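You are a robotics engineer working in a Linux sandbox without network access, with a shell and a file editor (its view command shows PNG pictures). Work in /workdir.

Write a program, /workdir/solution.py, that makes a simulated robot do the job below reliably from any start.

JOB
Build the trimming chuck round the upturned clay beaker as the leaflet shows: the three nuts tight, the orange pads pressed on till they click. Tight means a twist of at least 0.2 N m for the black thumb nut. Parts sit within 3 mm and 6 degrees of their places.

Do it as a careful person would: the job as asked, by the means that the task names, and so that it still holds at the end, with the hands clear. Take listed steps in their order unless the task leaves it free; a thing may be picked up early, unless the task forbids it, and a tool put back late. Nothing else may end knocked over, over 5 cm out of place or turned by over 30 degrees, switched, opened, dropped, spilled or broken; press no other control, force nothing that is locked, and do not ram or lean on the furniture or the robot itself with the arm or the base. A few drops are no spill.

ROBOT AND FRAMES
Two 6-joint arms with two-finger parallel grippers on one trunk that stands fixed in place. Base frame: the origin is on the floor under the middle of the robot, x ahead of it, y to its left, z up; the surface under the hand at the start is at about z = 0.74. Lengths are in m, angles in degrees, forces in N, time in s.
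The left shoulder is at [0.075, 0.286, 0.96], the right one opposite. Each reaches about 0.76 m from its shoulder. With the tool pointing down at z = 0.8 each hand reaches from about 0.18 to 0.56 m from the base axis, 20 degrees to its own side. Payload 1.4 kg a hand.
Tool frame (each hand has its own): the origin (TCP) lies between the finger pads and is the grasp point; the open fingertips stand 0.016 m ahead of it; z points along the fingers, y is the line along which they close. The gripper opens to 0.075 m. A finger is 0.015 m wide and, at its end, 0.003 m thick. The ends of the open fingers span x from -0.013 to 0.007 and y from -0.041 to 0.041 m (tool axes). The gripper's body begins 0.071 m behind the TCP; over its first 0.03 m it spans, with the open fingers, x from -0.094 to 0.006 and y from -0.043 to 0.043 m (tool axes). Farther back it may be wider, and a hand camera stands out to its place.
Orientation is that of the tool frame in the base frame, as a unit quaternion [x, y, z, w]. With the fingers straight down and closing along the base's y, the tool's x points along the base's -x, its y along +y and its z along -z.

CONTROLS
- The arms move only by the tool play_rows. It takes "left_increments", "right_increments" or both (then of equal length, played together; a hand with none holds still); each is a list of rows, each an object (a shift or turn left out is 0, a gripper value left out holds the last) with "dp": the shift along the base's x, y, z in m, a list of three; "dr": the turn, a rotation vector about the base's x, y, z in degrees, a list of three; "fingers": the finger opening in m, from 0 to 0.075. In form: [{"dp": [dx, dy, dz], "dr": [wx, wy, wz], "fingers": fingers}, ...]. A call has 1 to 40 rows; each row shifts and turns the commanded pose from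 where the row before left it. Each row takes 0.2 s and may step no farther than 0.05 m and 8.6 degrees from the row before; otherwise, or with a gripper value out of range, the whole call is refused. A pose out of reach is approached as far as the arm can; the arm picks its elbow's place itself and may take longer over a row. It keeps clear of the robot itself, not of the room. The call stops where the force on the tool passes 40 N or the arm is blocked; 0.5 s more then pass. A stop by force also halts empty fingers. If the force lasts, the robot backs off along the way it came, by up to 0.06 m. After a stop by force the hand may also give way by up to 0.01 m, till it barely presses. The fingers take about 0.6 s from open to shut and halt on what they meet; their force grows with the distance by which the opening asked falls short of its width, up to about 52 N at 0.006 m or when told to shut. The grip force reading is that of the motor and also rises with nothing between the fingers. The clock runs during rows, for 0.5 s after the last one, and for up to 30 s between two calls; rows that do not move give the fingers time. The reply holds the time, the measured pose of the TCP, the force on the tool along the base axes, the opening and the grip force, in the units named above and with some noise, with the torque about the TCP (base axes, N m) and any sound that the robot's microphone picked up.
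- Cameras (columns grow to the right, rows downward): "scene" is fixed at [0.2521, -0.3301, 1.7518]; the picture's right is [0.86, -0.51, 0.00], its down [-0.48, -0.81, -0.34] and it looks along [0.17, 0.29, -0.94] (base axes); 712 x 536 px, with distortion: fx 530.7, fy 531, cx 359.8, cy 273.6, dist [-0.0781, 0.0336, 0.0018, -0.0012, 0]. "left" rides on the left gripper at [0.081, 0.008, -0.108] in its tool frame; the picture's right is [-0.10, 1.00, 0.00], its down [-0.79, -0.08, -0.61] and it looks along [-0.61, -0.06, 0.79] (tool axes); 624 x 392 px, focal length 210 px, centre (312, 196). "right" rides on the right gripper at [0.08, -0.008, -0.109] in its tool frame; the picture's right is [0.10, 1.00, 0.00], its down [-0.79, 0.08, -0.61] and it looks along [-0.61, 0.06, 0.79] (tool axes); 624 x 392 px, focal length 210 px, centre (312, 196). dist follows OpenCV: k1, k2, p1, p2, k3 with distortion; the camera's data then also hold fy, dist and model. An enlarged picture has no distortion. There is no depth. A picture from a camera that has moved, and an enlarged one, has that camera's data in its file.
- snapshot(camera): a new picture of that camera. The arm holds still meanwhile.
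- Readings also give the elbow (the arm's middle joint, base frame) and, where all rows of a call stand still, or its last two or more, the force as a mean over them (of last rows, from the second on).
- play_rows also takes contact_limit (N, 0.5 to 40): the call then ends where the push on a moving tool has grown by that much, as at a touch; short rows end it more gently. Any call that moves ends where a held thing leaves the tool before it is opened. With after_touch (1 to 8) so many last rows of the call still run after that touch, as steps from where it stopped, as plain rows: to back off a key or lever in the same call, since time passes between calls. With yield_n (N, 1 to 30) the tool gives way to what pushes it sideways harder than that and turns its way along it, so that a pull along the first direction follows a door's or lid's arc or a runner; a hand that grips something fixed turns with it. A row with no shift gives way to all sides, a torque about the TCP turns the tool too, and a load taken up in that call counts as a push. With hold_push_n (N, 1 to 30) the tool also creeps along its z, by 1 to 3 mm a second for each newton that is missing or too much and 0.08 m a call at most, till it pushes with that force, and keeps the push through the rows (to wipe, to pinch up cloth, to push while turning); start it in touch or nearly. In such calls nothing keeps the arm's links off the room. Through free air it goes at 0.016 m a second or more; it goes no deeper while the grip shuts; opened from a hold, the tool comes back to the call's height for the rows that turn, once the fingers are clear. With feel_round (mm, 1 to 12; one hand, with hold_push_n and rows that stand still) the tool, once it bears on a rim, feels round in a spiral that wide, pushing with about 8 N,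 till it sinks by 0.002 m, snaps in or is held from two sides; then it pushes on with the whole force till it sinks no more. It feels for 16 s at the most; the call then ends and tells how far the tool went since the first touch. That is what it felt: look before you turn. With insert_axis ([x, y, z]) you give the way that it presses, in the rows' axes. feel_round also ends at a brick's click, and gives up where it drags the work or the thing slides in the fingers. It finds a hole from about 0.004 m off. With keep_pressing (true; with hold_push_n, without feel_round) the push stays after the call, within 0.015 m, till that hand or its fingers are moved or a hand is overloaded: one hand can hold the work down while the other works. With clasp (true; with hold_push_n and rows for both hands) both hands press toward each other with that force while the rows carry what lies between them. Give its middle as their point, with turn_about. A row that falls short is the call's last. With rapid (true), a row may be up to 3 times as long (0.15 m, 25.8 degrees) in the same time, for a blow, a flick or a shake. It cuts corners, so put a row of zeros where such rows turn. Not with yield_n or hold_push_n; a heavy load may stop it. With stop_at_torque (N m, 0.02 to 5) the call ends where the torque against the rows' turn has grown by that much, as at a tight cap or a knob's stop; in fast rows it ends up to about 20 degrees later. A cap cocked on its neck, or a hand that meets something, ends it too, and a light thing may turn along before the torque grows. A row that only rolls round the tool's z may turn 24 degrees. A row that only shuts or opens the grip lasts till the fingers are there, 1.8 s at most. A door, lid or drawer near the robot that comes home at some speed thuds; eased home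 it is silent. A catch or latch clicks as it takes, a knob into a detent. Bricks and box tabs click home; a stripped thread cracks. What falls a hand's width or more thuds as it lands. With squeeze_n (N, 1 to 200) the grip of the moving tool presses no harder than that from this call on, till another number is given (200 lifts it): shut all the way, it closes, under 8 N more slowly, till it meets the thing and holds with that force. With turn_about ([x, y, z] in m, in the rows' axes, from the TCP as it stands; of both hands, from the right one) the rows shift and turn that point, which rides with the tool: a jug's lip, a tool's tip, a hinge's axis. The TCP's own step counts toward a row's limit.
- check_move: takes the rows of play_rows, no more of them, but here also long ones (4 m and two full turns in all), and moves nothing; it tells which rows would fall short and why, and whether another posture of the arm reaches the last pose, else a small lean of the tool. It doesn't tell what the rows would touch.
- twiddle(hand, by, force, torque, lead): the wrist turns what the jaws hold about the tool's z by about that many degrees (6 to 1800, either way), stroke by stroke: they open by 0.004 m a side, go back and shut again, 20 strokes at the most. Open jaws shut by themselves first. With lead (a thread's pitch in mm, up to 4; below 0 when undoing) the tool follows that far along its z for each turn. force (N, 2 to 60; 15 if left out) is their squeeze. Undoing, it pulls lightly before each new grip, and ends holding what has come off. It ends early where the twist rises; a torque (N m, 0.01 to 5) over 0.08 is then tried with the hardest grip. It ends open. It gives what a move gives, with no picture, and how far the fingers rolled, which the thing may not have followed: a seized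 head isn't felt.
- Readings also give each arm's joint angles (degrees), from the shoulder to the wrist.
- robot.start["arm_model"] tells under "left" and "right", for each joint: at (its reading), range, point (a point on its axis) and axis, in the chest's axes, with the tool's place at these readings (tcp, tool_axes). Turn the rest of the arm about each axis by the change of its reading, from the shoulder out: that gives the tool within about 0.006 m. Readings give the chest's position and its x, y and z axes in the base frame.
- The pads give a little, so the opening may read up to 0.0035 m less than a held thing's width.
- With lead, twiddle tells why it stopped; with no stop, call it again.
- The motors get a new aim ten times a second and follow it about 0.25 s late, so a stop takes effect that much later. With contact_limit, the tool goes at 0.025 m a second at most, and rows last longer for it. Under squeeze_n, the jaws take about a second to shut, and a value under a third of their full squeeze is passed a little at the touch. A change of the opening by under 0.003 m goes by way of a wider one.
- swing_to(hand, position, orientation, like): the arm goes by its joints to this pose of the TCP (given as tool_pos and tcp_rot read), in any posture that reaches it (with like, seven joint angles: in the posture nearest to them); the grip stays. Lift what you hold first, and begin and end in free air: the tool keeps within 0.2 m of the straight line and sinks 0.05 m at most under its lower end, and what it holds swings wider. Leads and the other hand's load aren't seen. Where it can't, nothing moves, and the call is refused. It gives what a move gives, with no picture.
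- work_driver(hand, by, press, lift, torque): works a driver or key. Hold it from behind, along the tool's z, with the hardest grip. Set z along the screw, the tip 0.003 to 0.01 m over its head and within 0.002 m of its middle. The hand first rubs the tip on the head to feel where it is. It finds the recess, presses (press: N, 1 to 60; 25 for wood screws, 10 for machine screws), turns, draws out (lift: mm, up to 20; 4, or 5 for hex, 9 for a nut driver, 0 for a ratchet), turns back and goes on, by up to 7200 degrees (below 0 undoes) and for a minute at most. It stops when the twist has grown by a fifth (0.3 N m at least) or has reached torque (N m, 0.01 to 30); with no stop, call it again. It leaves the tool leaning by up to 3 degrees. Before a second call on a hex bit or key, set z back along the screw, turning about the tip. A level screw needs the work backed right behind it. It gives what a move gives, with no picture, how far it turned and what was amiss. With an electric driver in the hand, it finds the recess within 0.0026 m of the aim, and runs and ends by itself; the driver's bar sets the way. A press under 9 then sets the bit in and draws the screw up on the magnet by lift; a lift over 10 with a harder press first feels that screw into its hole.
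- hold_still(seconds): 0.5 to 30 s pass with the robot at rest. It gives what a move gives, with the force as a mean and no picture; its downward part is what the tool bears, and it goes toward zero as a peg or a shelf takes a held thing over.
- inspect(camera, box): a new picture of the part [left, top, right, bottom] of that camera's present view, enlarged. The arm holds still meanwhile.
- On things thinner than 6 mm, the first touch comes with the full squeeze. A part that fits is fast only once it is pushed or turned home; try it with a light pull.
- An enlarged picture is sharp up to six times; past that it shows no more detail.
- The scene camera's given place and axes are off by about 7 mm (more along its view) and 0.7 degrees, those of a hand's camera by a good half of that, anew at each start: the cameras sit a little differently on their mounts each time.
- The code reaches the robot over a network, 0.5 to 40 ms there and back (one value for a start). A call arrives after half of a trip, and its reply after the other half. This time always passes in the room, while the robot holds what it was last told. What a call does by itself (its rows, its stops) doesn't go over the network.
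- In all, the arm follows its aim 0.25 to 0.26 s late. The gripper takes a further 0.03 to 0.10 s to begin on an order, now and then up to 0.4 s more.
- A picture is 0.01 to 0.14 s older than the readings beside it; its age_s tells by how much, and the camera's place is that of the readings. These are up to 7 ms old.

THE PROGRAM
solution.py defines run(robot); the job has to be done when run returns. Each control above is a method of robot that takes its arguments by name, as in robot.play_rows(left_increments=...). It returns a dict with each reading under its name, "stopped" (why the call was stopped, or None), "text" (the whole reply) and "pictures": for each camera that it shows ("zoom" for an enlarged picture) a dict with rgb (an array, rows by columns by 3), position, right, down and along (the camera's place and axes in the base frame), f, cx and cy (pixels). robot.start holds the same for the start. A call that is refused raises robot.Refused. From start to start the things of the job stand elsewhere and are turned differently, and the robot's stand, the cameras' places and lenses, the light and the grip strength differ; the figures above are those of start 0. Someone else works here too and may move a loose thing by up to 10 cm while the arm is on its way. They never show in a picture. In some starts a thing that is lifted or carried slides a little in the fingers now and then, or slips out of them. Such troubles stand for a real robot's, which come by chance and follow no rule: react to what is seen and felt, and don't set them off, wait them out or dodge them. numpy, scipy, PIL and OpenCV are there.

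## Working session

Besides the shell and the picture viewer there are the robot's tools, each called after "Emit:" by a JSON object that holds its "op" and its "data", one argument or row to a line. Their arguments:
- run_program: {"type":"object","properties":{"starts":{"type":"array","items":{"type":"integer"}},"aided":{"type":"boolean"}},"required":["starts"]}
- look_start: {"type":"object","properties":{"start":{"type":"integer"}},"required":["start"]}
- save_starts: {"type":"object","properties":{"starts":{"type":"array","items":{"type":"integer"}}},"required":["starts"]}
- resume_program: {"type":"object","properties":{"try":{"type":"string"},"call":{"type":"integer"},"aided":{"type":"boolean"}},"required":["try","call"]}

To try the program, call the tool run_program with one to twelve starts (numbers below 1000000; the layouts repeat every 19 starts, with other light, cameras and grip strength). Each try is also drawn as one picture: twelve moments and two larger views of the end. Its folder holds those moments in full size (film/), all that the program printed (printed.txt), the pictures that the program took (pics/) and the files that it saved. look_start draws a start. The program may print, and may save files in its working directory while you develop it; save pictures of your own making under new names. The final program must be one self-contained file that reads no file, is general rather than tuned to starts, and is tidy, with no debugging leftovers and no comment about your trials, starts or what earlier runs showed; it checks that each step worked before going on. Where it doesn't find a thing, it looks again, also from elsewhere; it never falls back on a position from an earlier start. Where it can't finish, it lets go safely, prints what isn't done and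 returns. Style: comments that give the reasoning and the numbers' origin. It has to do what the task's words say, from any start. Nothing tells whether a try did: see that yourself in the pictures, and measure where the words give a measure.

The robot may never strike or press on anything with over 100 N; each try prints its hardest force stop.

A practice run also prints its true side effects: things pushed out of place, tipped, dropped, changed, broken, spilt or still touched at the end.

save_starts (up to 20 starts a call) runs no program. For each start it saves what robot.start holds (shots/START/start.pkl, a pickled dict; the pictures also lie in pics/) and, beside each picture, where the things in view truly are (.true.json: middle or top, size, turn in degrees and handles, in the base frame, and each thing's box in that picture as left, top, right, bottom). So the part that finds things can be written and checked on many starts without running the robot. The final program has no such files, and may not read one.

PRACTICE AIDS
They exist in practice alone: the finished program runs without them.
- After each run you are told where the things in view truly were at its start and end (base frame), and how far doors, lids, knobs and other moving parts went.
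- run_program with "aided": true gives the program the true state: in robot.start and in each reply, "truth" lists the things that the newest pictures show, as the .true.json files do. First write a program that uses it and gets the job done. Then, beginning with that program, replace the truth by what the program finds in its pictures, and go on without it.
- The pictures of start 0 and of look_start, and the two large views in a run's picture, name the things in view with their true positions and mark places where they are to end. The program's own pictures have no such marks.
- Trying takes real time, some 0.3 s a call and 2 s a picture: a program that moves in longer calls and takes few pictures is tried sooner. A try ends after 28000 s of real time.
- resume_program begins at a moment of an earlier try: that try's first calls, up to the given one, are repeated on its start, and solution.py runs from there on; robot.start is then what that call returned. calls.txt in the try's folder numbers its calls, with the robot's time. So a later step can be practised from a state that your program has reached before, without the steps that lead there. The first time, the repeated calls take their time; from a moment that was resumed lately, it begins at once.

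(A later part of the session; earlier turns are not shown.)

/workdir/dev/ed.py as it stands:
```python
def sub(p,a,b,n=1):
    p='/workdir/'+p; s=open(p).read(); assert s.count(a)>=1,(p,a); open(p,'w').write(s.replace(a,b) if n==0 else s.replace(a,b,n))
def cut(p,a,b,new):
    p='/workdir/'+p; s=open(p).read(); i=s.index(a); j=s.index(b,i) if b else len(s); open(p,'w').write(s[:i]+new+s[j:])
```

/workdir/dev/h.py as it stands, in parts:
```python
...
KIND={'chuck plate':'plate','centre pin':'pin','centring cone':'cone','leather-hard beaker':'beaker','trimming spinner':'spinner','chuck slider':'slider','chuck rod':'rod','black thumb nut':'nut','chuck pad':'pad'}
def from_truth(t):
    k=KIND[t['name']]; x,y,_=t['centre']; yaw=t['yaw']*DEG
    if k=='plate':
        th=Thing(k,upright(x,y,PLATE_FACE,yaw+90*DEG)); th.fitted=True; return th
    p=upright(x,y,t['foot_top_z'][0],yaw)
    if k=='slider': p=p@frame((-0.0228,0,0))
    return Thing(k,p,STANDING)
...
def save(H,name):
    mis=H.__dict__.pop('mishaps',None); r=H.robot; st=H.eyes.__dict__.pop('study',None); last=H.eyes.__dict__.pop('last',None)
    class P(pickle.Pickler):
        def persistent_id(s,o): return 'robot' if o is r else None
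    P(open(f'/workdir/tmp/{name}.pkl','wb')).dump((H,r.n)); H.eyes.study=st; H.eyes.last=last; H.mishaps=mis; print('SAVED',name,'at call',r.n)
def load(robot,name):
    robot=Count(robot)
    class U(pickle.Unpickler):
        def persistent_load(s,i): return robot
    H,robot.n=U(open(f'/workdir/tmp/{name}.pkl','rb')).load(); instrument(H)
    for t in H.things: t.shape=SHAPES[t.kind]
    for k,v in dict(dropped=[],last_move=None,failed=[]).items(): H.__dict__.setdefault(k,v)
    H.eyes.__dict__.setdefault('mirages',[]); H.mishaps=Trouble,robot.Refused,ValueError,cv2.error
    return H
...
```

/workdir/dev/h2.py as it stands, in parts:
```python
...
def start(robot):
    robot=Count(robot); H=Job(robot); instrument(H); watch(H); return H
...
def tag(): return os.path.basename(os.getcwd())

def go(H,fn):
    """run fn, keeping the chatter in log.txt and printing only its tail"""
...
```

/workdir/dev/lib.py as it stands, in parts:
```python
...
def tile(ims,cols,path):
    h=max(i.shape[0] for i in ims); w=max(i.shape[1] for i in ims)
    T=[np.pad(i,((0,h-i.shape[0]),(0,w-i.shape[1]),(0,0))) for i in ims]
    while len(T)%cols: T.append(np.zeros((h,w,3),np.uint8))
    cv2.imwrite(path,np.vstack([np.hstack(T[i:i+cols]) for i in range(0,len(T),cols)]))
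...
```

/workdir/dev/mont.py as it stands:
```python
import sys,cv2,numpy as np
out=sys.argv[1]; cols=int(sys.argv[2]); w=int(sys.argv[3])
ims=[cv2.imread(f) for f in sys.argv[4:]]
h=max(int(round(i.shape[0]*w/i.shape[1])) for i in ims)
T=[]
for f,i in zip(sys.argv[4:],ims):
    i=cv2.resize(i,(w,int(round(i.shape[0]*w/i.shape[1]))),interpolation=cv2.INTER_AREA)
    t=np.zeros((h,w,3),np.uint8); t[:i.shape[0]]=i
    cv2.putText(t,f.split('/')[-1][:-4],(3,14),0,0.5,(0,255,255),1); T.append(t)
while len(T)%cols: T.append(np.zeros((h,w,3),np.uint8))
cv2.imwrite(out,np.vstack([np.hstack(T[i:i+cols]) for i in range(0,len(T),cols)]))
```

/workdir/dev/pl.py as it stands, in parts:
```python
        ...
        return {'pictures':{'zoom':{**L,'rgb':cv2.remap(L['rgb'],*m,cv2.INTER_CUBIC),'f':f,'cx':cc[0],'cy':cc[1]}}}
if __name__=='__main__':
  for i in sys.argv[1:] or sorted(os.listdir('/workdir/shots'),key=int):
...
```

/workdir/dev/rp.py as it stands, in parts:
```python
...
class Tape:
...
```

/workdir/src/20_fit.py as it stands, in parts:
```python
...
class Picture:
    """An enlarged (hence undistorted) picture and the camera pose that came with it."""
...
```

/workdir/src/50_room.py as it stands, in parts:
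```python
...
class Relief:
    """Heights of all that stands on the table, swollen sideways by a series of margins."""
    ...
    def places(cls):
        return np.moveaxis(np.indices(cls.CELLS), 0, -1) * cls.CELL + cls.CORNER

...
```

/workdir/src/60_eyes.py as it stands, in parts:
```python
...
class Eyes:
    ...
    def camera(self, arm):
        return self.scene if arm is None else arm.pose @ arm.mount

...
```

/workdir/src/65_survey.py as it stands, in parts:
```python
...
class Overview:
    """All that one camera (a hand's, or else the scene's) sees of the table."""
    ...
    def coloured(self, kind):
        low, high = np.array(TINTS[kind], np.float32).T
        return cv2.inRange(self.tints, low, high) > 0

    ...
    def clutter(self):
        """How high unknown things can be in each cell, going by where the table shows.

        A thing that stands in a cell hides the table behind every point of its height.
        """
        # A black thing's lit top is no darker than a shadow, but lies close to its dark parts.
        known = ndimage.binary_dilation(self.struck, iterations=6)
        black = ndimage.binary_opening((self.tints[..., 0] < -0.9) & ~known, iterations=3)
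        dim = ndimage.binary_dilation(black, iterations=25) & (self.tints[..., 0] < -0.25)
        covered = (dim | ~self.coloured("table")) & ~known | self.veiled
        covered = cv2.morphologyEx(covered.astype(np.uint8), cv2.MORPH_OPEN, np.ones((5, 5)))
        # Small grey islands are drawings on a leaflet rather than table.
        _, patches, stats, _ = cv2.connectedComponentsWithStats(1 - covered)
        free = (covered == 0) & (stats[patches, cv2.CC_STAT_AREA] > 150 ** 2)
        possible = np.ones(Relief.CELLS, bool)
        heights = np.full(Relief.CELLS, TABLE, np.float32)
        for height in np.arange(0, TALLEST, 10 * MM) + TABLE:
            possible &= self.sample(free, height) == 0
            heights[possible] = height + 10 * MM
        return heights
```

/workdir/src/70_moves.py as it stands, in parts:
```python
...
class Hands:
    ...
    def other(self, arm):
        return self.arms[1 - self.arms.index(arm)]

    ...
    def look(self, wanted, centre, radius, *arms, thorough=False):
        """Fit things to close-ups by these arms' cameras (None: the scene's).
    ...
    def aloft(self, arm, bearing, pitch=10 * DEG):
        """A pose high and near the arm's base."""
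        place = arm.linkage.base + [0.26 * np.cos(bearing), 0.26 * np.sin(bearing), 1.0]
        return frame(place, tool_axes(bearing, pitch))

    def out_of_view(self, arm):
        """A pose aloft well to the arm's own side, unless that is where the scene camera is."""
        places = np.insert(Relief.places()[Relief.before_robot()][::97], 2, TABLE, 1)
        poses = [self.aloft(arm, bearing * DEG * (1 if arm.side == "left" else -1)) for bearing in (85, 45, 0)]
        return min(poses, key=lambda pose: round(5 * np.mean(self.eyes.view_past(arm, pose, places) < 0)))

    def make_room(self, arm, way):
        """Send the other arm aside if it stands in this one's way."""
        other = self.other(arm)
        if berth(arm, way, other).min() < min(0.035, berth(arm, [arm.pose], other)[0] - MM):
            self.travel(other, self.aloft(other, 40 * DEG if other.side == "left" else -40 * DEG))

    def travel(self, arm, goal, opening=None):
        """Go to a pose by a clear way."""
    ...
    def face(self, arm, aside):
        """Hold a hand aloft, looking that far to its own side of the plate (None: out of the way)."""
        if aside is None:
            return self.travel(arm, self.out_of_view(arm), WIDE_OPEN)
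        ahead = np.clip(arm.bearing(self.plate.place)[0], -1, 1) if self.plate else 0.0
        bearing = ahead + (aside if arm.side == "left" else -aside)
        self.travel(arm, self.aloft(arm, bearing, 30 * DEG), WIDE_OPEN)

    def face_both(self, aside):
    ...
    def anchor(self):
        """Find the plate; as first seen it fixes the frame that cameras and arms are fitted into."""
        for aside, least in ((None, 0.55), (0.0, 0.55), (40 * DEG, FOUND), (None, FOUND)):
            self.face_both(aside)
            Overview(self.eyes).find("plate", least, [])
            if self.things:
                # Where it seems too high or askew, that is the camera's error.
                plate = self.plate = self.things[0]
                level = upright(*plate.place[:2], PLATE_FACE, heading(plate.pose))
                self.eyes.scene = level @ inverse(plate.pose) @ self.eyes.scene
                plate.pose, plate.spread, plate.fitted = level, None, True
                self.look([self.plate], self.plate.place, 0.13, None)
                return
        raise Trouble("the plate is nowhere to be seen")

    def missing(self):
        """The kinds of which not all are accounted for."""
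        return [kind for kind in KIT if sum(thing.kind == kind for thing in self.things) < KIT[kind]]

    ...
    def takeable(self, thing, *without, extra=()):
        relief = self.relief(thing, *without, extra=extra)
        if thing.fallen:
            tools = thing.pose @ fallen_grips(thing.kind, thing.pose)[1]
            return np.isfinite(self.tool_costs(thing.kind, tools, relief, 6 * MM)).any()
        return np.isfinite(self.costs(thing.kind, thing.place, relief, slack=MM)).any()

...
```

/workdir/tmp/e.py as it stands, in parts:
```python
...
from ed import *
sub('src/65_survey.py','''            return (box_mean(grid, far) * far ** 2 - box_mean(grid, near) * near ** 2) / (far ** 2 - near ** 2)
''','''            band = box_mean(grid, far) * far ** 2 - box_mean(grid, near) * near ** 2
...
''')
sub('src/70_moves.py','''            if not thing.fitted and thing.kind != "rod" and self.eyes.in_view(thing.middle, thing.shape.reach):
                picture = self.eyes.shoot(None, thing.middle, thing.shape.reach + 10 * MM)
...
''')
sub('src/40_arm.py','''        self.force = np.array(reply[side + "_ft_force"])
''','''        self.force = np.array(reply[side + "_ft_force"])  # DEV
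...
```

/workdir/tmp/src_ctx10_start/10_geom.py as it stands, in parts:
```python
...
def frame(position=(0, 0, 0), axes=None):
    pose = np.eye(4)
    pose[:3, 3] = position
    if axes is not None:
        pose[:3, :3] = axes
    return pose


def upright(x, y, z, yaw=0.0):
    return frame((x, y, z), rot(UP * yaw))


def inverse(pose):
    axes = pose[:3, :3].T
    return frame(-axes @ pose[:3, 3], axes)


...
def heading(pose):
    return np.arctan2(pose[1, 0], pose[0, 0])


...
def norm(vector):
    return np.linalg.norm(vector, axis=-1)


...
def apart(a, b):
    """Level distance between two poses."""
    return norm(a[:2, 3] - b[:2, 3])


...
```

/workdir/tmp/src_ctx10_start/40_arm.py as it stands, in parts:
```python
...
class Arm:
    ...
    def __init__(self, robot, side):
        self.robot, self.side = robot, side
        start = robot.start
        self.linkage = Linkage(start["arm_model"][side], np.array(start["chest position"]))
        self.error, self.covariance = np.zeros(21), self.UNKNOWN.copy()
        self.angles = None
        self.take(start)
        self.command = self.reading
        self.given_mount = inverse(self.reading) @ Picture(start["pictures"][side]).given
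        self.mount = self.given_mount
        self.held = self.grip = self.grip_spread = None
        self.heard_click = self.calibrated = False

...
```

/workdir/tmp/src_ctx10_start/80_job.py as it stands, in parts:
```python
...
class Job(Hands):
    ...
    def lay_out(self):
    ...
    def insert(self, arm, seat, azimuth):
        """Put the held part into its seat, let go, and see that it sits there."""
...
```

```bash
cd /workdir/dev; sed -i "s/^if __name__=='__main__':/if __name__=='__main__':\n  SURE_=os.environ.get('SURE'); import lib; lib.SURE=float(SURE_ or .65); lib.FOUND=.2/" pl.py; L=($(ls ../shots | sort -n)); (SURE=2 OMP_NUM_THREADS=1 python pl.py ${L[@]:0:30} > ../tmp/pl1.txt &  SURE=2 OMP_NUM_THREADS=1 python pl.py ${L[@]:30:30} > ../tmp/pl2.txt; wait); cat ../tmp/pl1.txt ../tmp/pl2.txt | sed 's/\[([^]]*)\]//' | cut -c1-120
```

```text
0 [85, -85]  [0.58] spot [-3.  7.] fit [ -0.  10. -12.] -0.5 veil 0.44
1 [85, -85]  [0.77] spot [-12.  -7.] fit [-7. -2. -4.] -1.0 veil 0.01
2 [85, -85]  [0.76] spot [-10.  -6.] fit [-6. -8. -7.] -0.7 veil 0.10
3 [85, -85]  [0.76] spot [-33.  -3.] fit [-24.  -1. -12.] 0.2 veil 0.38
4 [85, -85]  [0.56] spot [-5.  5.] fit [-0.  4. -5.] 0.8 veil 0.20
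5 [85, -85]  [0.75] spot [1. 1.] fit [  5.  -0. -11.] -0.1 veil 0.16
6 [85, -85]  [0.79, 0.46] spot [-7. -6.] fit [  1. -10.   2.] 0.2 veil 0.18
7 [85, -85]  [0.58] spot [-9. -7.] fit [-2. -8. -1.] -0.3 veil 0.25
8 [85, -85]  [0.85] spot [-7.  7.] fit [-1.  5. -4.] -0.7 veil 0.21
9 [85, -85]  [] spot [ 99. 698.] fit [] [] veil 0.22
10 [85, -85]  [0.49] spot [-197. -492.] fit [14. -7. 18.] -0.4 veil 0.23
11 [85, -85]  [0.59, 0.35] spot [-13.  -7.] fit [ -1.   2. -19.] -0.1 veil 0.18
12 [85, -85]  [0.7] spot [-5.  0.] fit [ 0.  6. -5.] 0.1 veil 0.37
13 [85, -85]  [0.53] spot [-38.  -6.] fit [-14.   1. -11.] 0.5 veil 0.21
14 [85, -85]  [0.63] spot [-8. 17.] fit [ 2.  8. -9.] 0.5 veil 0.33
15 [85, -85]  [0.6] spot [-25.   9.] fit [ -4.   8. -18.] -0.0 veil 0.44
16 [85, -85]  [0.57] spot [5. 1.] fit [ -5.   2. -13.] -0.1 veil 0.24
17 [85, -85]  [0.58, 0.37] spot [-22. -16.] fit [ -7.  -2. -10.] 0.1 veil 0.22
18 [85, -85]  [0.65] spot [  1. -11.] fit [ 11.  -5. -14.] -0.2 veil 0.19
50 [0, -85]  [0.67, 0.39, 0.39] spot [-27.  30.] fit [ -5.   2. -12.] -2.3 veil 0.05
100 [85, -85]  [] spot [ 77. 725.] fit [] [] veil 0.24
101 [85, -85]  [0.72] spot [3. 2.] fit [12.  1.  0.] 0.1 veil 0.23
102 [85, -85]  [0.56] spot [-13.  -3.] fit [ -6.  -6. -10.] -0.3 veil 0.25
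103 [85, -85]  [0.65] spot [1. 5.] fit [3. 8. 1.] -0.7 veil 0.18
104 [85, -85]  [0.39] spot [-9.  4.] fit [] [] veil 0.20
105 [85, -85]  [0.45, 0.25] spot [-203. -504.] fit [ 11.   2. -12.] 0.3 veil 0.23
106 [85, -85]  [0.52] spot [ -1. -19.] fit [  5. -14.  -3.] -0.4 veil 0.19
107 [85, -85]  [0.78] spot [-11.  12.] fit [ -6.   6. -19.] 0.5 veil 0.34
108 [85, -85]  [0.61] spot [-12.   0.] fit [-3.  1.  4.] 0.4 veil 0.21
109 [85, -85]  [0.51] spot [  6. -11.] fit [12. -6. -7.] 0.6 veil 0.22
110 [85, -85]  [0.48] spot [  1. -11.] fit [ 9. -5. 18.] -0.0 veil 0.43
111 [85, -85]  [0.72] spot [ -3. -19.] fit [ 15. -14.  -1.] 0.4 veil 0.39
112 [85, -85]  [0.6] spot [  4. -16.] fit [  4. -16.  -2.] -0.3 veil 0.20
113 [85, -85]  [0.83] spot [-11.  -5.] fit [-2.  4. -2.] -0.9 veil 0.00
114 [85, -85]  [0.43] spot [ 1. -7.] fit [ 5. -4.  1.] 0.2 veil 0.49
115 [85, -85]  [0.61] spot [ 8. -7.] fit [12. -3. -1.] -0.3 veil 0.18
116 [85, -85]  [0.56] spot [-12. -32.] fit [  5. -28.   7.] -0.7 veil 0.20
117 [85, -85]  [0.74] spot [-1. 11.] fit [ 3. 10. -7.] 0.2 veil 0.44
118 [85, -85]  [0.53] spot [11. 13.] fit [ 7.  3. -2.] 0.8 veil 0.20
119 [85, -85]  [0.53] spot [1. 7.] fit [  4.   7. -25.] -0.4 veil 0.28
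120 [85, -85]  [0.54, 0.44] spot [ 3. -0.] fit [20. 12. -6.] 0.0 veil 0.21
121 [85, -85]  [0.45] spot [-23.  -7.] fit [-12.   3.  -5.] 0.3 veil 0.22
122 [85, -85]  [0.52] spot [-5. -3.] fit [-1. -0.  2.] -0.8 veil 0.49
123 [85, -85]  [0.59, 0.36] spot [107. 702.] fit [-13.  -9. -14.] 0.7 veil 0.22
124 [85, -85]  [] spot [-219. -530.] fit [] [] veil 0.22
125 [85, -85]  [0.69] spot [-7. -5.] fit [ -3.  -6. -10.] -1.4 veil 0.20
126 [85, -85]  [0.57, 0.29] spot [ 5. -6.] fit [  8.  -3. -10.] 0.0 veil 0.45
127 [85, -85]  [0.75] spot [-6. -2.] fit [  4.  -2. -11.] 0.5 veil 0.21
128 [85, -85]  [0.56] spot [  6. -19.] fit [ 16. -16.  -4.] -0.3 veil 0.22
129 [85, -85]  [0.83] spot [-7. 11.] fit [  0.  15. -24.] 0.2 veil 0.24
130 [85, -85]  [0.63] spot [-29. -19.] fit [-17. -16.  -1.] 0.7 veil 0.20
131 [85, -85]  [0.74] spot [  2. -10.] fit [ 11.  -4. -12.] -0.4 veil 0.18
132 [85, -85]  [0.74] spot [-11.   5.] fit [-5. -1. -1.] -0.4 veil 0.15
133 [85, -85]  [0.61] spot [15.  1.] fit [20.  1. 13.] -0.4 veil 0.19
134 [85, -85]  [0.58] spot [ 0. 13.] fit [ 4. 16. 16.] -0.7 veil 0.16
135 [85, -85]  [0.77, 0.42] spot [6. 0.] fit [11. -8. -8.] -0.2 veil 0.25
136 [85, -85]  [0.76] spot [ -7. -13.] fit [ -2. -14. -12.] -0.6 veil 0.26
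137 [85, -85]  [0.29] spot [133. 685.] fit [] [] veil 0.19
138 [85, -85]  [0.74] spot [-11.   3.] fit [ -5.  -1. -19.] -0.4 veil 0.15
139 [85, -85]  [0.81] spot [-21.  16.] fit [-12.   7.  -8.] 0.4 veil 0.09
```

```bash
cd /workdir; python - <<'E'
import sys; sys.path.insert(0,'dev')
from ed import *
sub('src/70_moves.py','''                plate.pose, plate.spread, plate.fitted = level, None, True
                self.look([self.plate], self.plate.place, 0.13, None)
                return
''','''                plate.pose, plate.fitted = level, True
                for spread in (STANDING, None):
                    plate.spread = spread
                    self.look([plate], plate.place, 0.13, None)
                return
''')
sub('src/70_moves.py','''        poses = [self.aloft(arm, bearing * DEG * (1 if arm.side == "left" else -1)) for bearing in (85, 45, 0)]
''','''        poses = [self.aloft(arm, arm.outward * bearing * DEG) for bearing in (85, 45, 0)]
''')
sub('src/70_moves.py','''self.aloft(other, 40 * DEG if other.side == "left" else -40 * DEG))''','''self.aloft(other, other.outward * 40 * DEG))''')
sub('src/70_moves.py','''        bearing = ahead + (aside if arm.side == "left" else -aside)
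        self.travel(arm, self.aloft(arm, bearing, 30 * DEG), WIDE_OPEN)
''','''        self.travel(arm, self.aloft(arm, ahead + arm.outward * aside, 30 * DEG), WIDE_OPEN)
''')
sub('src/40_arm.py','''        self.robot, self.side = robot, side
''','''        self.robot, self.side, self.outward = robot, side, 1 if side == "left" else -1
''')
sub('dev/h.py','''    H.eyes.__dict__.setdefault('mirages',[]);''','''    for a in H.arms: a.outward=1 if a.side=='left' else -1
    H.eyes.__dict__.setdefault('mirages',[]);''')
E
cat > dev/stub_survey.py <<'E'
import sys; sys.path.insert(0,'/workdir/dev')
from h2 import *
def run(robot):
    H=start(robot); i=tag().split('start')[1]
    def f():
        H.lay_out(); save(H,f's_{tag()}_{H.robot.n}')
        T=[from_truth(t) for t in json.load(open(f'/workdir/shots/{i}/pics/000_scene.true.json'))['things'] if t['name'] in KIND]
        P=[t for t in T if t.kind=='plate'][0]; d=((heading(H.plate.pose)-heading(P.pose))/DEG+60)%120-60
        M=upright(*H.plate.place,d*DEG)@inverse(frame(P.place)); out=[]
        for t in T:
            e=min((apart(M@t.pose,o.pose) for o in H.things if o.kind==t.kind),default=9)
            out.append(f'{t.kind[:2]}{e/MM:.0f}')
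        print('!! frame',np.round((H.plate.place-P.place)/MM),round(d,1),*out,'missing',H.missing(),'t',H.robot.t)
        print('!! untakeable',[t.kind for t in H.things if t.kind in GRIPS and not H.takeable(t)])
    go(H,f)
E
cp dev/stub_survey.py solution.py
```

```text
(no output)
```

Emit:
{"op": "run_program", "data": {
  "starts": [50,135,166,168]
}}

```text
start 50: the program ran to its end; ended at 41 s after 98 calls; force stops 0; side effects: none; picture: runs/047_start50/film.png
truly, at the start (base frame, m): chuck plate middle [0.593, -0.106, 0.77], turned -94.0 degrees; centre pin middle [0.756, -0.365, 0.763], turned 96.0 degrees; centring cone middle [0.643, -0.313, 0.752], turned -16.0 degrees; leather-hard beaker middle [0.417, -0.452, 0.792], turned -7.0 degrees; trimming spinner middle [0.642, -0.476, 0.749], turned 17.0 degrees; chuck slider middle [0.685, 0.236, 0.751], turned -179.0 degrees; chuck rod middle [0.384, -0.248, 0.781], turned -124.0 degrees; chuck slider middle [0.324, 0.023, 0.751], turned 74.0 degrees; chuck rod middle [0.359, -0.284, 0.781], turned -124.0 degrees; chuck slider middle [0.352, 0.183, 0.751], turned 112.0 degrees; chuck rod middle [0.335, -0.321, 0.781], turned -124.0 degrees; black thumb nut middle [0.555, -0.297, 0.747], turned -134.0 degrees; chuck pad middle [0.432, 0.054, 0.749], turned 123.0 degrees; black thumb nut middle [0.427, -0.039, 0.747], turned 103.0 degrees; chuck pad middle [0.627, 0.072, 0.749], turned -81.0 degrees; black thumb nut middle [0.368, 0.257, 0.747], turned 0.0 degrees
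truly, at the end (base frame, m): chuck plate middle [0.593, -0.106, 0.77], turned -94.0 degrees; centre pin middle [0.756, -0.365, 0.763], turned 96.0 degrees; centring cone middle [0.643, -0.313, 0.752], turned -16.0 degrees; leather-hard beaker middle [0.417, -0.452, 0.792], turned -7.0 degrees; trimming spinner middle [0.642, -0.476, 0.749], turned 17.0 degrees; chuck slider middle [0.685, 0.236, 0.751], turned -179.0 degrees; chuck rod middle [0.384, -0.248, 0.781], turned -124.0 degrees; chuck slider middle [0.324, 0.023, 0.751], turned 74.0 degrees; chuck rod middle [0.359, -0.284, 0.781], turned -124.0 degrees; chuck slider middle [0.352, 0.183, 0.751], turned 112.0 degrees; chuck rod middle [0.335, -0.321, 0.781], turned -124.0 degrees; black thumb nut middle [0.555, -0.297, 0.747], turned -134.0 degrees; chuck pad middle [0.432, 0.054, 0.749], turned 123.0 degrees; black thumb nut middle [0.427, -0.039, 0.747], turned 103.0 degrees; chuck pad middle [0.627, 0.072, 0.749], turned -81.0 degrees; black thumb nut middle [0.368, 0.257, 0.747], turned 0.0 degrees
!! frame [-3. -2.  0.] -0.4 pl0 pi1 co2 be2 sp4 sl3 ro3 sl4 ro3 sl4 ro3 nu1 pa4 nu3 pa4 nu5 missing [] t 41.0
!! untakeable []
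!! frame [-3. -2.  0.] -0.4 pl0 pi1 co2 be2 sp4 sl3 ro3 sl4 ro3 sl4 ro3 nu1 pa4 nu3 pa4 nu5 missing [] t 41.0
!! untakeable []

start 135: the program ran to its end; ended at 44 s after 75 calls; force stops 0; side effects: none; picture: runs/047_start135/film.png
truly, at the start (base frame, m): chuck plate middle [0.576, -0.122, 0.77], turned -85.0 degrees; centre pin middle [0.457, -0.279, 0.763], turned -141.0 degrees; centring cone middle [0.392, -0.129, 0.752], turned -123.0 degrees; leather-hard beaker middle [0.527, -0.447, 0.792], turned 33.0 degrees; trimming spinner middle [0.546, -0.361, 0.749], turned 91.0 degrees; chuck slider middle [0.392, 0.047, 0.751], turned -25.0 degrees; chuck rod middle [0.358, -0.302, 0.781], turned -82.0 degrees; chuck slider middle [0.713, 0.231, 0.751], turned -21.0 degrees; chuck rod middle [0.364, -0.346, 0.781], turned -82.0 degrees; chuck slider middle [0.402, 0.13, 0.751], turned -2.0 degrees; chuck rod middle [0.37, -0.389, 0.781], turned -82.0 degrees; black thumb nut middle [0.304, -0.12, 0.747], turned 151.0 degrees; chuck pad middle [0.427, 0.191, 0.749], turned 105.0 degrees; black thumb nut middle [0.298, 0.232, 0.747], turned -95.0 degrees; chuck pad middle [0.544, 0.235, 0.749], turned -104.0 degrees; black thumb nut middle [0.28, -0.006, 0.747], turned 100.0 degrees
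truly, at the end (base frame, m): chuck plate middle [0.576, -0.122, 0.77], turned -85.0 degrees; centre pin middle [0.457, -0.279, 0.763], turned -141.0 degrees; centring cone middle [0.392, -0.129, 0.752], turned -123.0 degrees; leather-hard beaker middle [0.527, -0.447, 0.792], turned 33.0 degrees; trimming spinner middle [0.546, -0.361, 0.749], turned 91.0 degrees; chuck slider middle [0.392, 0.047, 0.751], turned -25.0 degrees; chuck rod middle [0.358, -0.302, 0.781], turned -82.0 degrees; chuck slider middle [0.713, 0.231, 0.751], turned -21.0 degrees; chuck rod middle [0.364, -0.346, 0.781], turned -82.0 degrees; chuck slider middle [0.402, 0.13, 0.751], turned -2.0 degrees; chuck rod middle [0.37, -0.389, 0.781], turned -82.0 degrees; black thumb nut middle [0.304, -0.12, 0.747], turned 151.0 degrees; chuck pad middle [0.427, 0.191, 0.749], turned 105.0 degrees; black thumb nut middle [0.298, 0.232, 0.747], turned -95.0 degrees; chuck pad middle [0.544, 0.235, 0.749], turned -104.0 degrees; black thumb nut middle [0.28, -0.006, 0.747], turned 100.0 degrees
!! frame [11. -8.  0.] -0.2 pl0 pi3 co2 be4 sp2 sl3 ro4 sl2 ro4 sl3 ro4 nu4 pa3 nu4 pa2 nu4 missing [] t 44.4
!! untakeable []
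!! frame [11. -8.  0.] -0.2 pl0 pi3 co2 be4 sp2 sl3 ro4 sl2 ro4 sl3 ro4 nu4 pa3 nu4 pa2 nu4 missing [] t 44.4
!! untakeable []

start 166: the program ran to its end; ended at 47 s after 138 calls; force stops 0; side effects: none; picture: runs/047_start166/film.png
truly, at the start (base frame, m): chuck plate middle [0.536, -0.113, 0.77], turned -91.0 degrees; centre pin middle [0.583, -0.259, 0.763], turned -143.0 degrees; centring cone middle [0.52, -0.307, 0.752], turned -90.0 degrees; leather-hard beaker middle [0.538, -0.414, 0.792], turned 78.0 degrees; trimming spinner middle [0.651, -0.277, 0.749], turned 141.0 degrees; chuck slider middle [0.488, 0.155, 0.751], turned -178.0 degrees; chuck rod middle [0.372, -0.25, 0.781], turned -89.0 degrees; chuck slider middle [0.416, 0.034, 0.751], turned -1.0 degrees; chuck rod middle [0.373, -0.294, 0.781], turned -89.0 degrees; chuck slider middle [0.278, 0.073, 0.751], turned -170.0 degrees; chuck rod middle [0.374, -0.338, 0.781], turned -89.0 degrees; black thumb nut middle [0.358, -0.071, 0.747], turned -64.0 degrees; chuck pad middle [0.71, 0.151, 0.749], turned 109.0 degrees; black thumb nut middle [0.673, 0.039, 0.747], turned -155.0 degrees; chuck pad middle [0.489, 0.071, 0.749], turned -105.0 degrees; black thumb nut middle [0.341, 0.161, 0.747], turned -114.0 degrees
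truly, at the end (base frame, m): chuck plate middle [0.536, -0.113, 0.77], turned -91.0 degrees; centre pin middle [0.583, -0.259, 0.763], turned -143.0 degrees; centring cone middle [0.52, -0.307, 0.752], turned -90.0 degrees; leather-hard beaker middle [0.538, -0.414, 0.792], turned 78.0 degrees; trimming spinner middle [0.651, -0.277, 0.749], turned 141.0 degrees; chuck slider middle [0.488, 0.155, 0.751], turned -178.0 degrees; chuck rod middle [0.372, -0.25, 0.781], turned -89.0 degrees; chuck slider middle [0.416, 0.034, 0.751], turned -1.0 degrees; chuck rod middle [0.373, -0.294, 0.781], turned -89.0 degrees; chuck slider middle [0.278, 0.073, 0.751], turned -170.0 degrees; chuck rod middle [0.374, -0.338, 0.781], turned -89.0 degrees; black thumb nut middle [0.358, -0.071, 0.747], turned -64.0 degrees; chuck pad middle [0.71, 0.151, 0.749], turned 109.0 degrees; black thumb nut middle [0.673, 0.039, 0.747], turned -155.0 degrees; chuck pad middle [0.489, 0.071, 0.749], turned -105.0 degrees; black thumb nut middle [0.341, 0.161, 0.747], turned -114.0 degrees
!! frame [ 2. -5. -0.] -0.3 pl0 pi2 co2 be6 sp1 sl1 ro1 sl2 ro1 sl2 ro1 nu1 pa1 nu0 pa1 nu2 missing [] t 46.8
!! untakeable []
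!! frame [ 2. -5. -0.] -0.3 pl0 pi2 co2 be6 sp1 sl1 ro1 sl2 ro1 sl2 ro1 nu1 pa1 nu0 pa1 nu2 missing [] t 46.8
!! untakeable []

start 168: the program ran to its end; ended at 43 s after 62 calls; force stops 0; side effects: none; picture: runs/047_start168/film.png
truly, at the start (base frame, m): chuck plate middle [0.585, -0.265, 0.77], turned 88.0 degrees; centre pin middle [0.442, -0.193, 0.763], turned -85.0 degrees; centring cone middle [0.323, -0.542, 0.752], turned 165.0 degrees; leather-hard beaker middle [0.567, -0.494, 0.792], turned 92.0 degrees; trimming spinner middle [0.325, -0.444, 0.749], turned 172.0 degrees; chuck slider middle [0.517, 0.017, 0.751], turned -107.0 degrees; chuck rod middle [0.425, -0.418, 0.781], turned -90.0 degrees; chuck slider middle [0.45, -0.075, 0.751], turned 130.0 degrees; chuck rod middle [0.425, -0.462, 0.781], turned -90.0 degrees; chuck slider middle [0.234, -0.024, 0.751], turned -30.0 degrees; chuck rod middle [0.425, -0.506, 0.781], turned -90.0 degrees; black thumb nut middle [0.365, -0.28, 0.747], turned -106.0 degrees; chuck pad middle [0.637, 0.057, 0.749], turned -95.0 degrees; black thumb nut middle [0.371, 0.151, 0.747], turned 145.0 degrees; chuck pad middle [0.346, -0.142, 0.749], turned -140.0 degrees; black thumb nut middle [0.443, 0.008, 0.747], turned 91.0 degrees
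truly, at the end (base frame, m): chuck plate middle [0.585, -0.265, 0.77], turned 88.0 degrees; centre pin middle [0.442, -0.193, 0.763], turned -85.0 degrees; centring cone middle [0.323, -0.542, 0.752], turned 165.0 degrees; leather-hard beaker middle [0.567, -0.494, 0.792], turned 92.0 degrees; trimming spinner middle [0.325, -0.444, 0.749], turned 172.0 degrees; chuck slider middle [0.517, 0.017, 0.751], turned -107.0 degrees; chuck rod middle [0.425, -0.418, 0.781], turned -90.0 degrees; chuck slider middle [0.45, -0.075, 0.751], turned 130.0 degrees; chuck rod middle [0.425, -0.462, 0.781], turned -90.0 degrees; chuck slider middle [0.234, -0.024, 0.751], turned -30.0 degrees; chuck rod middle [0.425, -0.506, 0.781], turned -90.0 degrees; black thumb nut middle [0.365, -0.28, 0.747], turned -106.0 degrees; chuck pad middle [0.637, 0.057, 0.749], turned -95.0 degrees; black thumb nut middle [0.371, 0.151, 0.747], turned 145.0 degrees; chuck pad middle [0.346, -0.142, 0.749], turned -140.0 degrees; black thumb nut middle [0.443, 0.008, 0.747], turned 91.0 degrees
!! frame [ -1. -10.   0.] 0.6 pl0 pi1 co1 be1 sp2 sl3 ro1 sl2 ro1 sl4 ro1 nu2 pa3 nu4 pa2 nu3 missing [] t 43.0
!! untakeable []
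!! frame [ -1. -10.   0.] 0.6 pl0 pi1 co1 be1 sp2 sl3 ro1 sl2 ro1 sl4 ro1 nu2 pa3 nu4 pa2 nu3 missing [] t 43.0
!! untakeable []
```

```bash
cd /workdir; ls runs/047_start50/*.png runs/037_start45/M*.png runs/037_start53/M*; python dev/mont.py tmp/m.jpg 2 700 runs/047_start50/M*.png runs/047_start135/M*.png runs/047_start166/M*.png runs/047_start168/M*.png $(ls runs/037_start45/M*.png | head -1) $(ls runs/037_start53/M*.png | head -1)
```

```text
runs/037_start45/M0125.png
runs/037_start45/M0220.png
runs/037_start45/M0324.png
runs/037_start45/M1338.png
runs/037_start53/M0069.png
runs/047_start50/M0098.png
runs/047_start50/film.png
```

View /workdir/tmp/m.jpg

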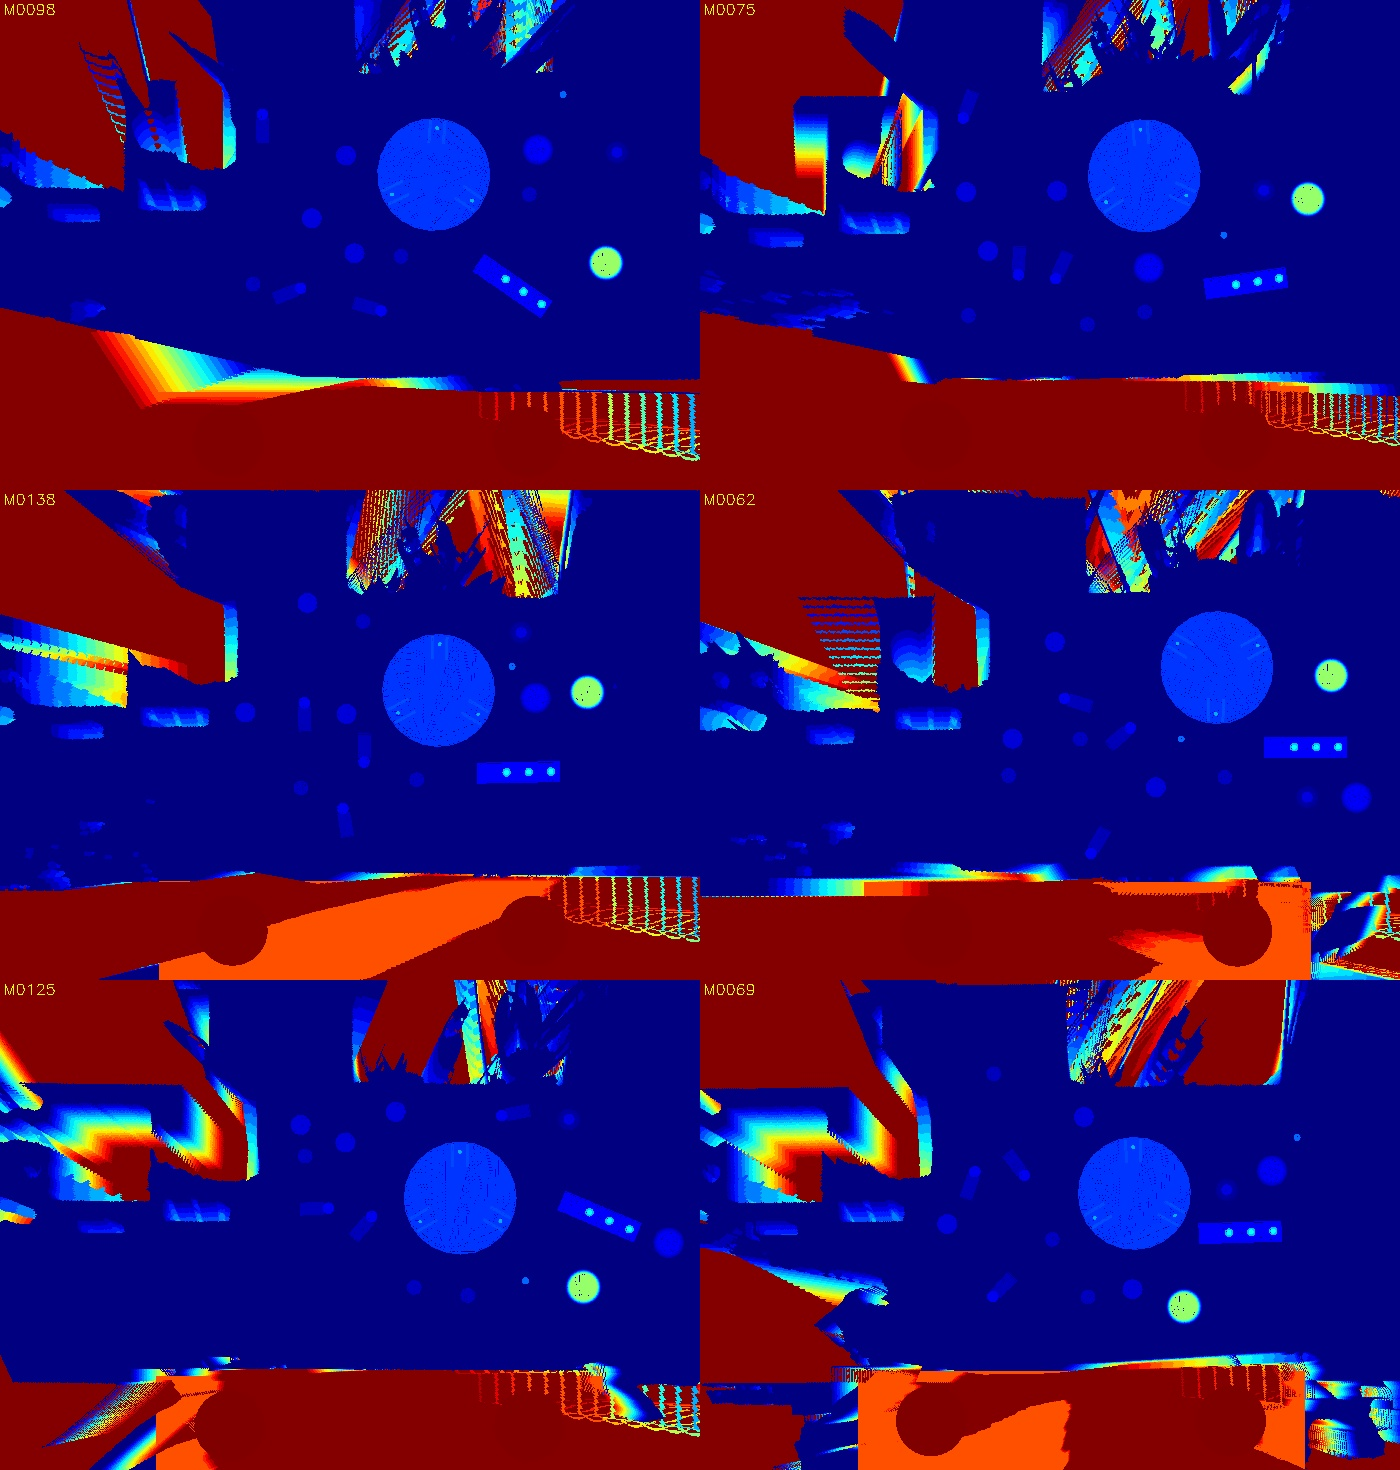

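```bash
cd /workdir; cat > dev/cl.py <<'E'
"""replay a survey offline and keep its overviews"""
from rp import *
def views(run):
    i=run.split('start')[1]; f=f'/workdir/tmp/views_{run}.pkl'
    T=Tape(run,0); T.start=pickle.load(open(f'/workdir/shots/{int(i) if os.path.exists(f"/workdir/shots/{i}") else 0}/start.pkl','rb')); H=Job(T); T.H=H; out=[]
    cl=Overview.clutter
    def g(s):
        out.append(dict(name=s.name,picture=s.picture,camera=s.eyes.camera(s.arm),tints=s.tints,struck=s.struck.copy(),veiled=s.veiled)); return cl(s)
    Overview.clutter=g
    try: H.lay_out()
    except Desync as e: print('desync',e)
    Overview.clutter=cl
    for v in out: v['picture']={'rgb':v['picture'].rgb,'f':v['picture'].f,'cx':v['picture'].centre[0]+.5,'cy':v['picture'].centre[1]+.5,'right':[1,0,0],'down':[0,1,0],'along':[0,0,1],'position':[0,0,0]}; v['tints']=v['tints'].astype(np.float16)
    pickle.dump((out,[(t.kind,t.pose) for t in H.things]),open(f,'wb')); print(run,len(out))
if __name__=='__main__':
    for r in sys.argv[1:]: views(r)
E
cd dev; time (python cl.py 047_start135 047_start50 & python cl.py 047_start166 047_start168; wait); grep -c . ../runs/047_start135/calls.txt; ls ../runs/047_start135/pics | wc -l
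```

```text
047_start166 6
!! lost left 0.884 0.909 [ -5.3 -15.    7.3]
047_start168 6
047_start135 6
047_start50 6
75
136
real	0m38.254s
user	1m7.960s
sys	0m4.404s
```

```bash
cd /workdir; cat > dev/cl2.py <<'E'
from h import *
def load_views(run):
    out,things=pickle.load(open(f'/workdir/tmp/views_{run}.pkl','rb')); V=[]
    for d in out:
        v=Overview.__new__(Overview); v.__dict__.update(d); v.picture=Picture(d['picture']); v.tints=d['tints'].astype(np.float32); v.places=Relief.places(); v.arm=None
        v.eyes=type('E',(),{'camera':lambda s,a,c=d['camera']:c})(); V.append(v)
    return V,things
if __name__=='__main__':
    V,things=load_views(sys.argv[1]); ims=[]; hulls=[]
    for v in V:
        hulls.append(v.clutter()); im=v.picture.rgb[...,::-1].copy(); im[v.free]=im[v.free]*.6+np.array([0,100,0]); ims.append(cv2.resize(im,(712,round(712*im.shape[0]/im.shape[1])),interpolation=cv2.INTER_AREA))
    rel=np.min(hulls,0); m=cv2.applyColorMap(((rel-TABLE)/0.2*255).clip(0,255).astype(np.uint8),cv2.COLORMAP_JET)[130:620,130:830][::-1,::-1]
    cv2.imwrite(f'/workdir/tmp/map_{sys.argv[1]}.png',m); tile(ims,2,'/workdir/tmp/m.jpg')
E
python - <<'E'
import sys; sys.path.insert(0,'dev')
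from ed import *
sub('src/65_survey.py','''        possible = np.ones(Relief.CELLS, bool)
''','''        self.free = free  # DEV
        possible = np.ones(Relief.CELLS, bool)
''')
E
cd dev; python cl2.py 047_start135
```

```text
(no output)
```

View /workdir/tmp/m.jpg

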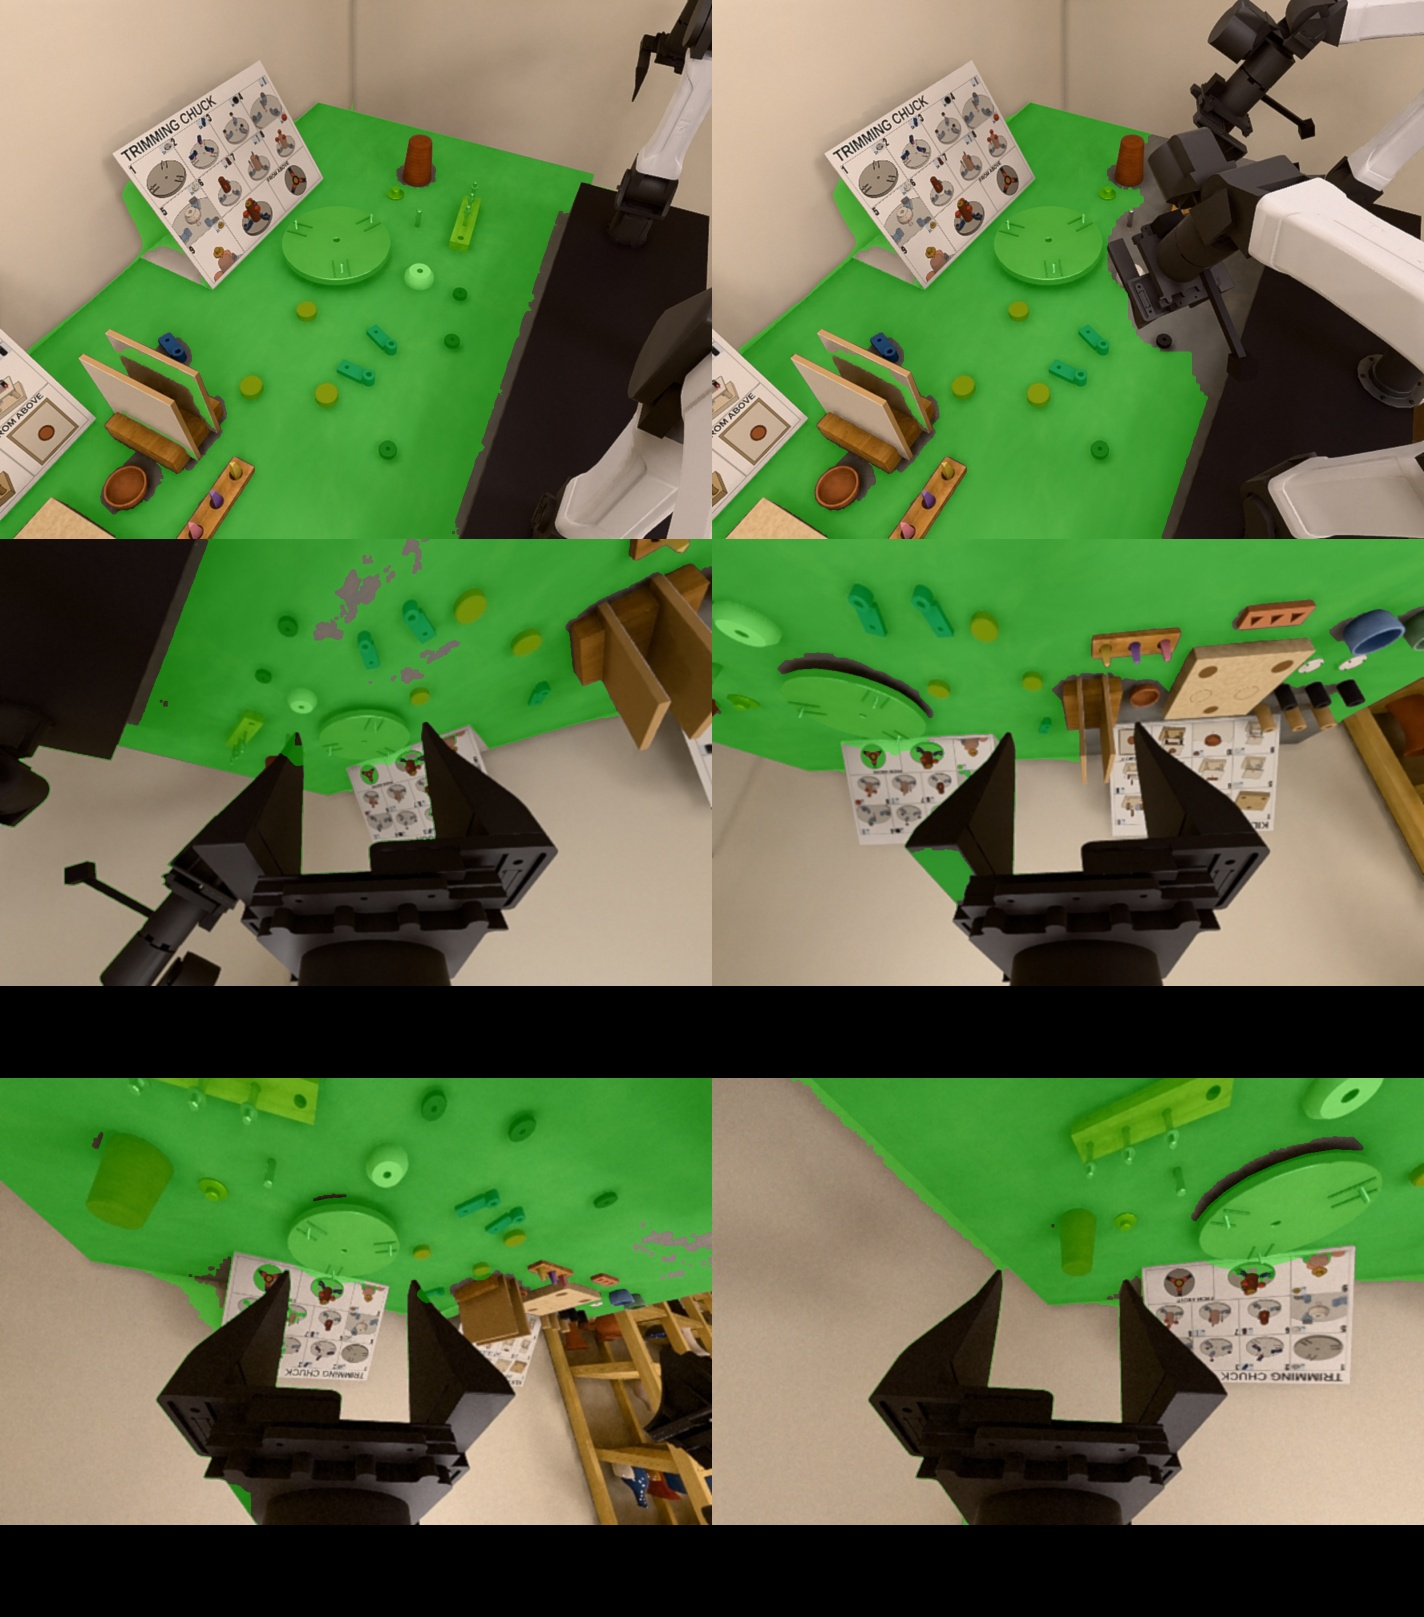

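```bash
cd /workdir; python - <<'E'
import sys; sys.path.insert(0,'dev')
from ed import *
sub('src/65_survey.py','''        covered = (dim | ~self.coloured("table")) & ~known | self.veiled
        covered = cv2.morphologyEx(covered.astype(np.uint8), cv2.MORPH_OPEN, np.ones((5, 5)))
        # Small grey islands are drawings on a leaflet rather than table.
        _, patches, stats, _ = cv2.connectedComponentsWithStats(1 - covered)
        free = (covered == 0) & (stats[patches, cv2.CC_STAT_AREA] > 150 ** 2)
''','''        covered = ndimage.binary_opening((dim | ~self.coloured("table")) & ~known, np.ones((5, 5)))
        # Grey that sharp edges cut off from the wide table is a drawing, or the side of a board.
        covered |= self.veiled | (norm(self.picture.grain) > 0.4) & ~known
        patches = ndimage.label(ndimage.binary_opening(~covered, np.ones((5, 5))))[0]
        free = ndimage.binary_dilation((patches > 0) & (np.bincount(patches.ravel())[patches] > 200 ** 2),
                                       iterations=2)
''')
E
cd dev; python cl2.py 047_start135
```

```text
(no output)
```

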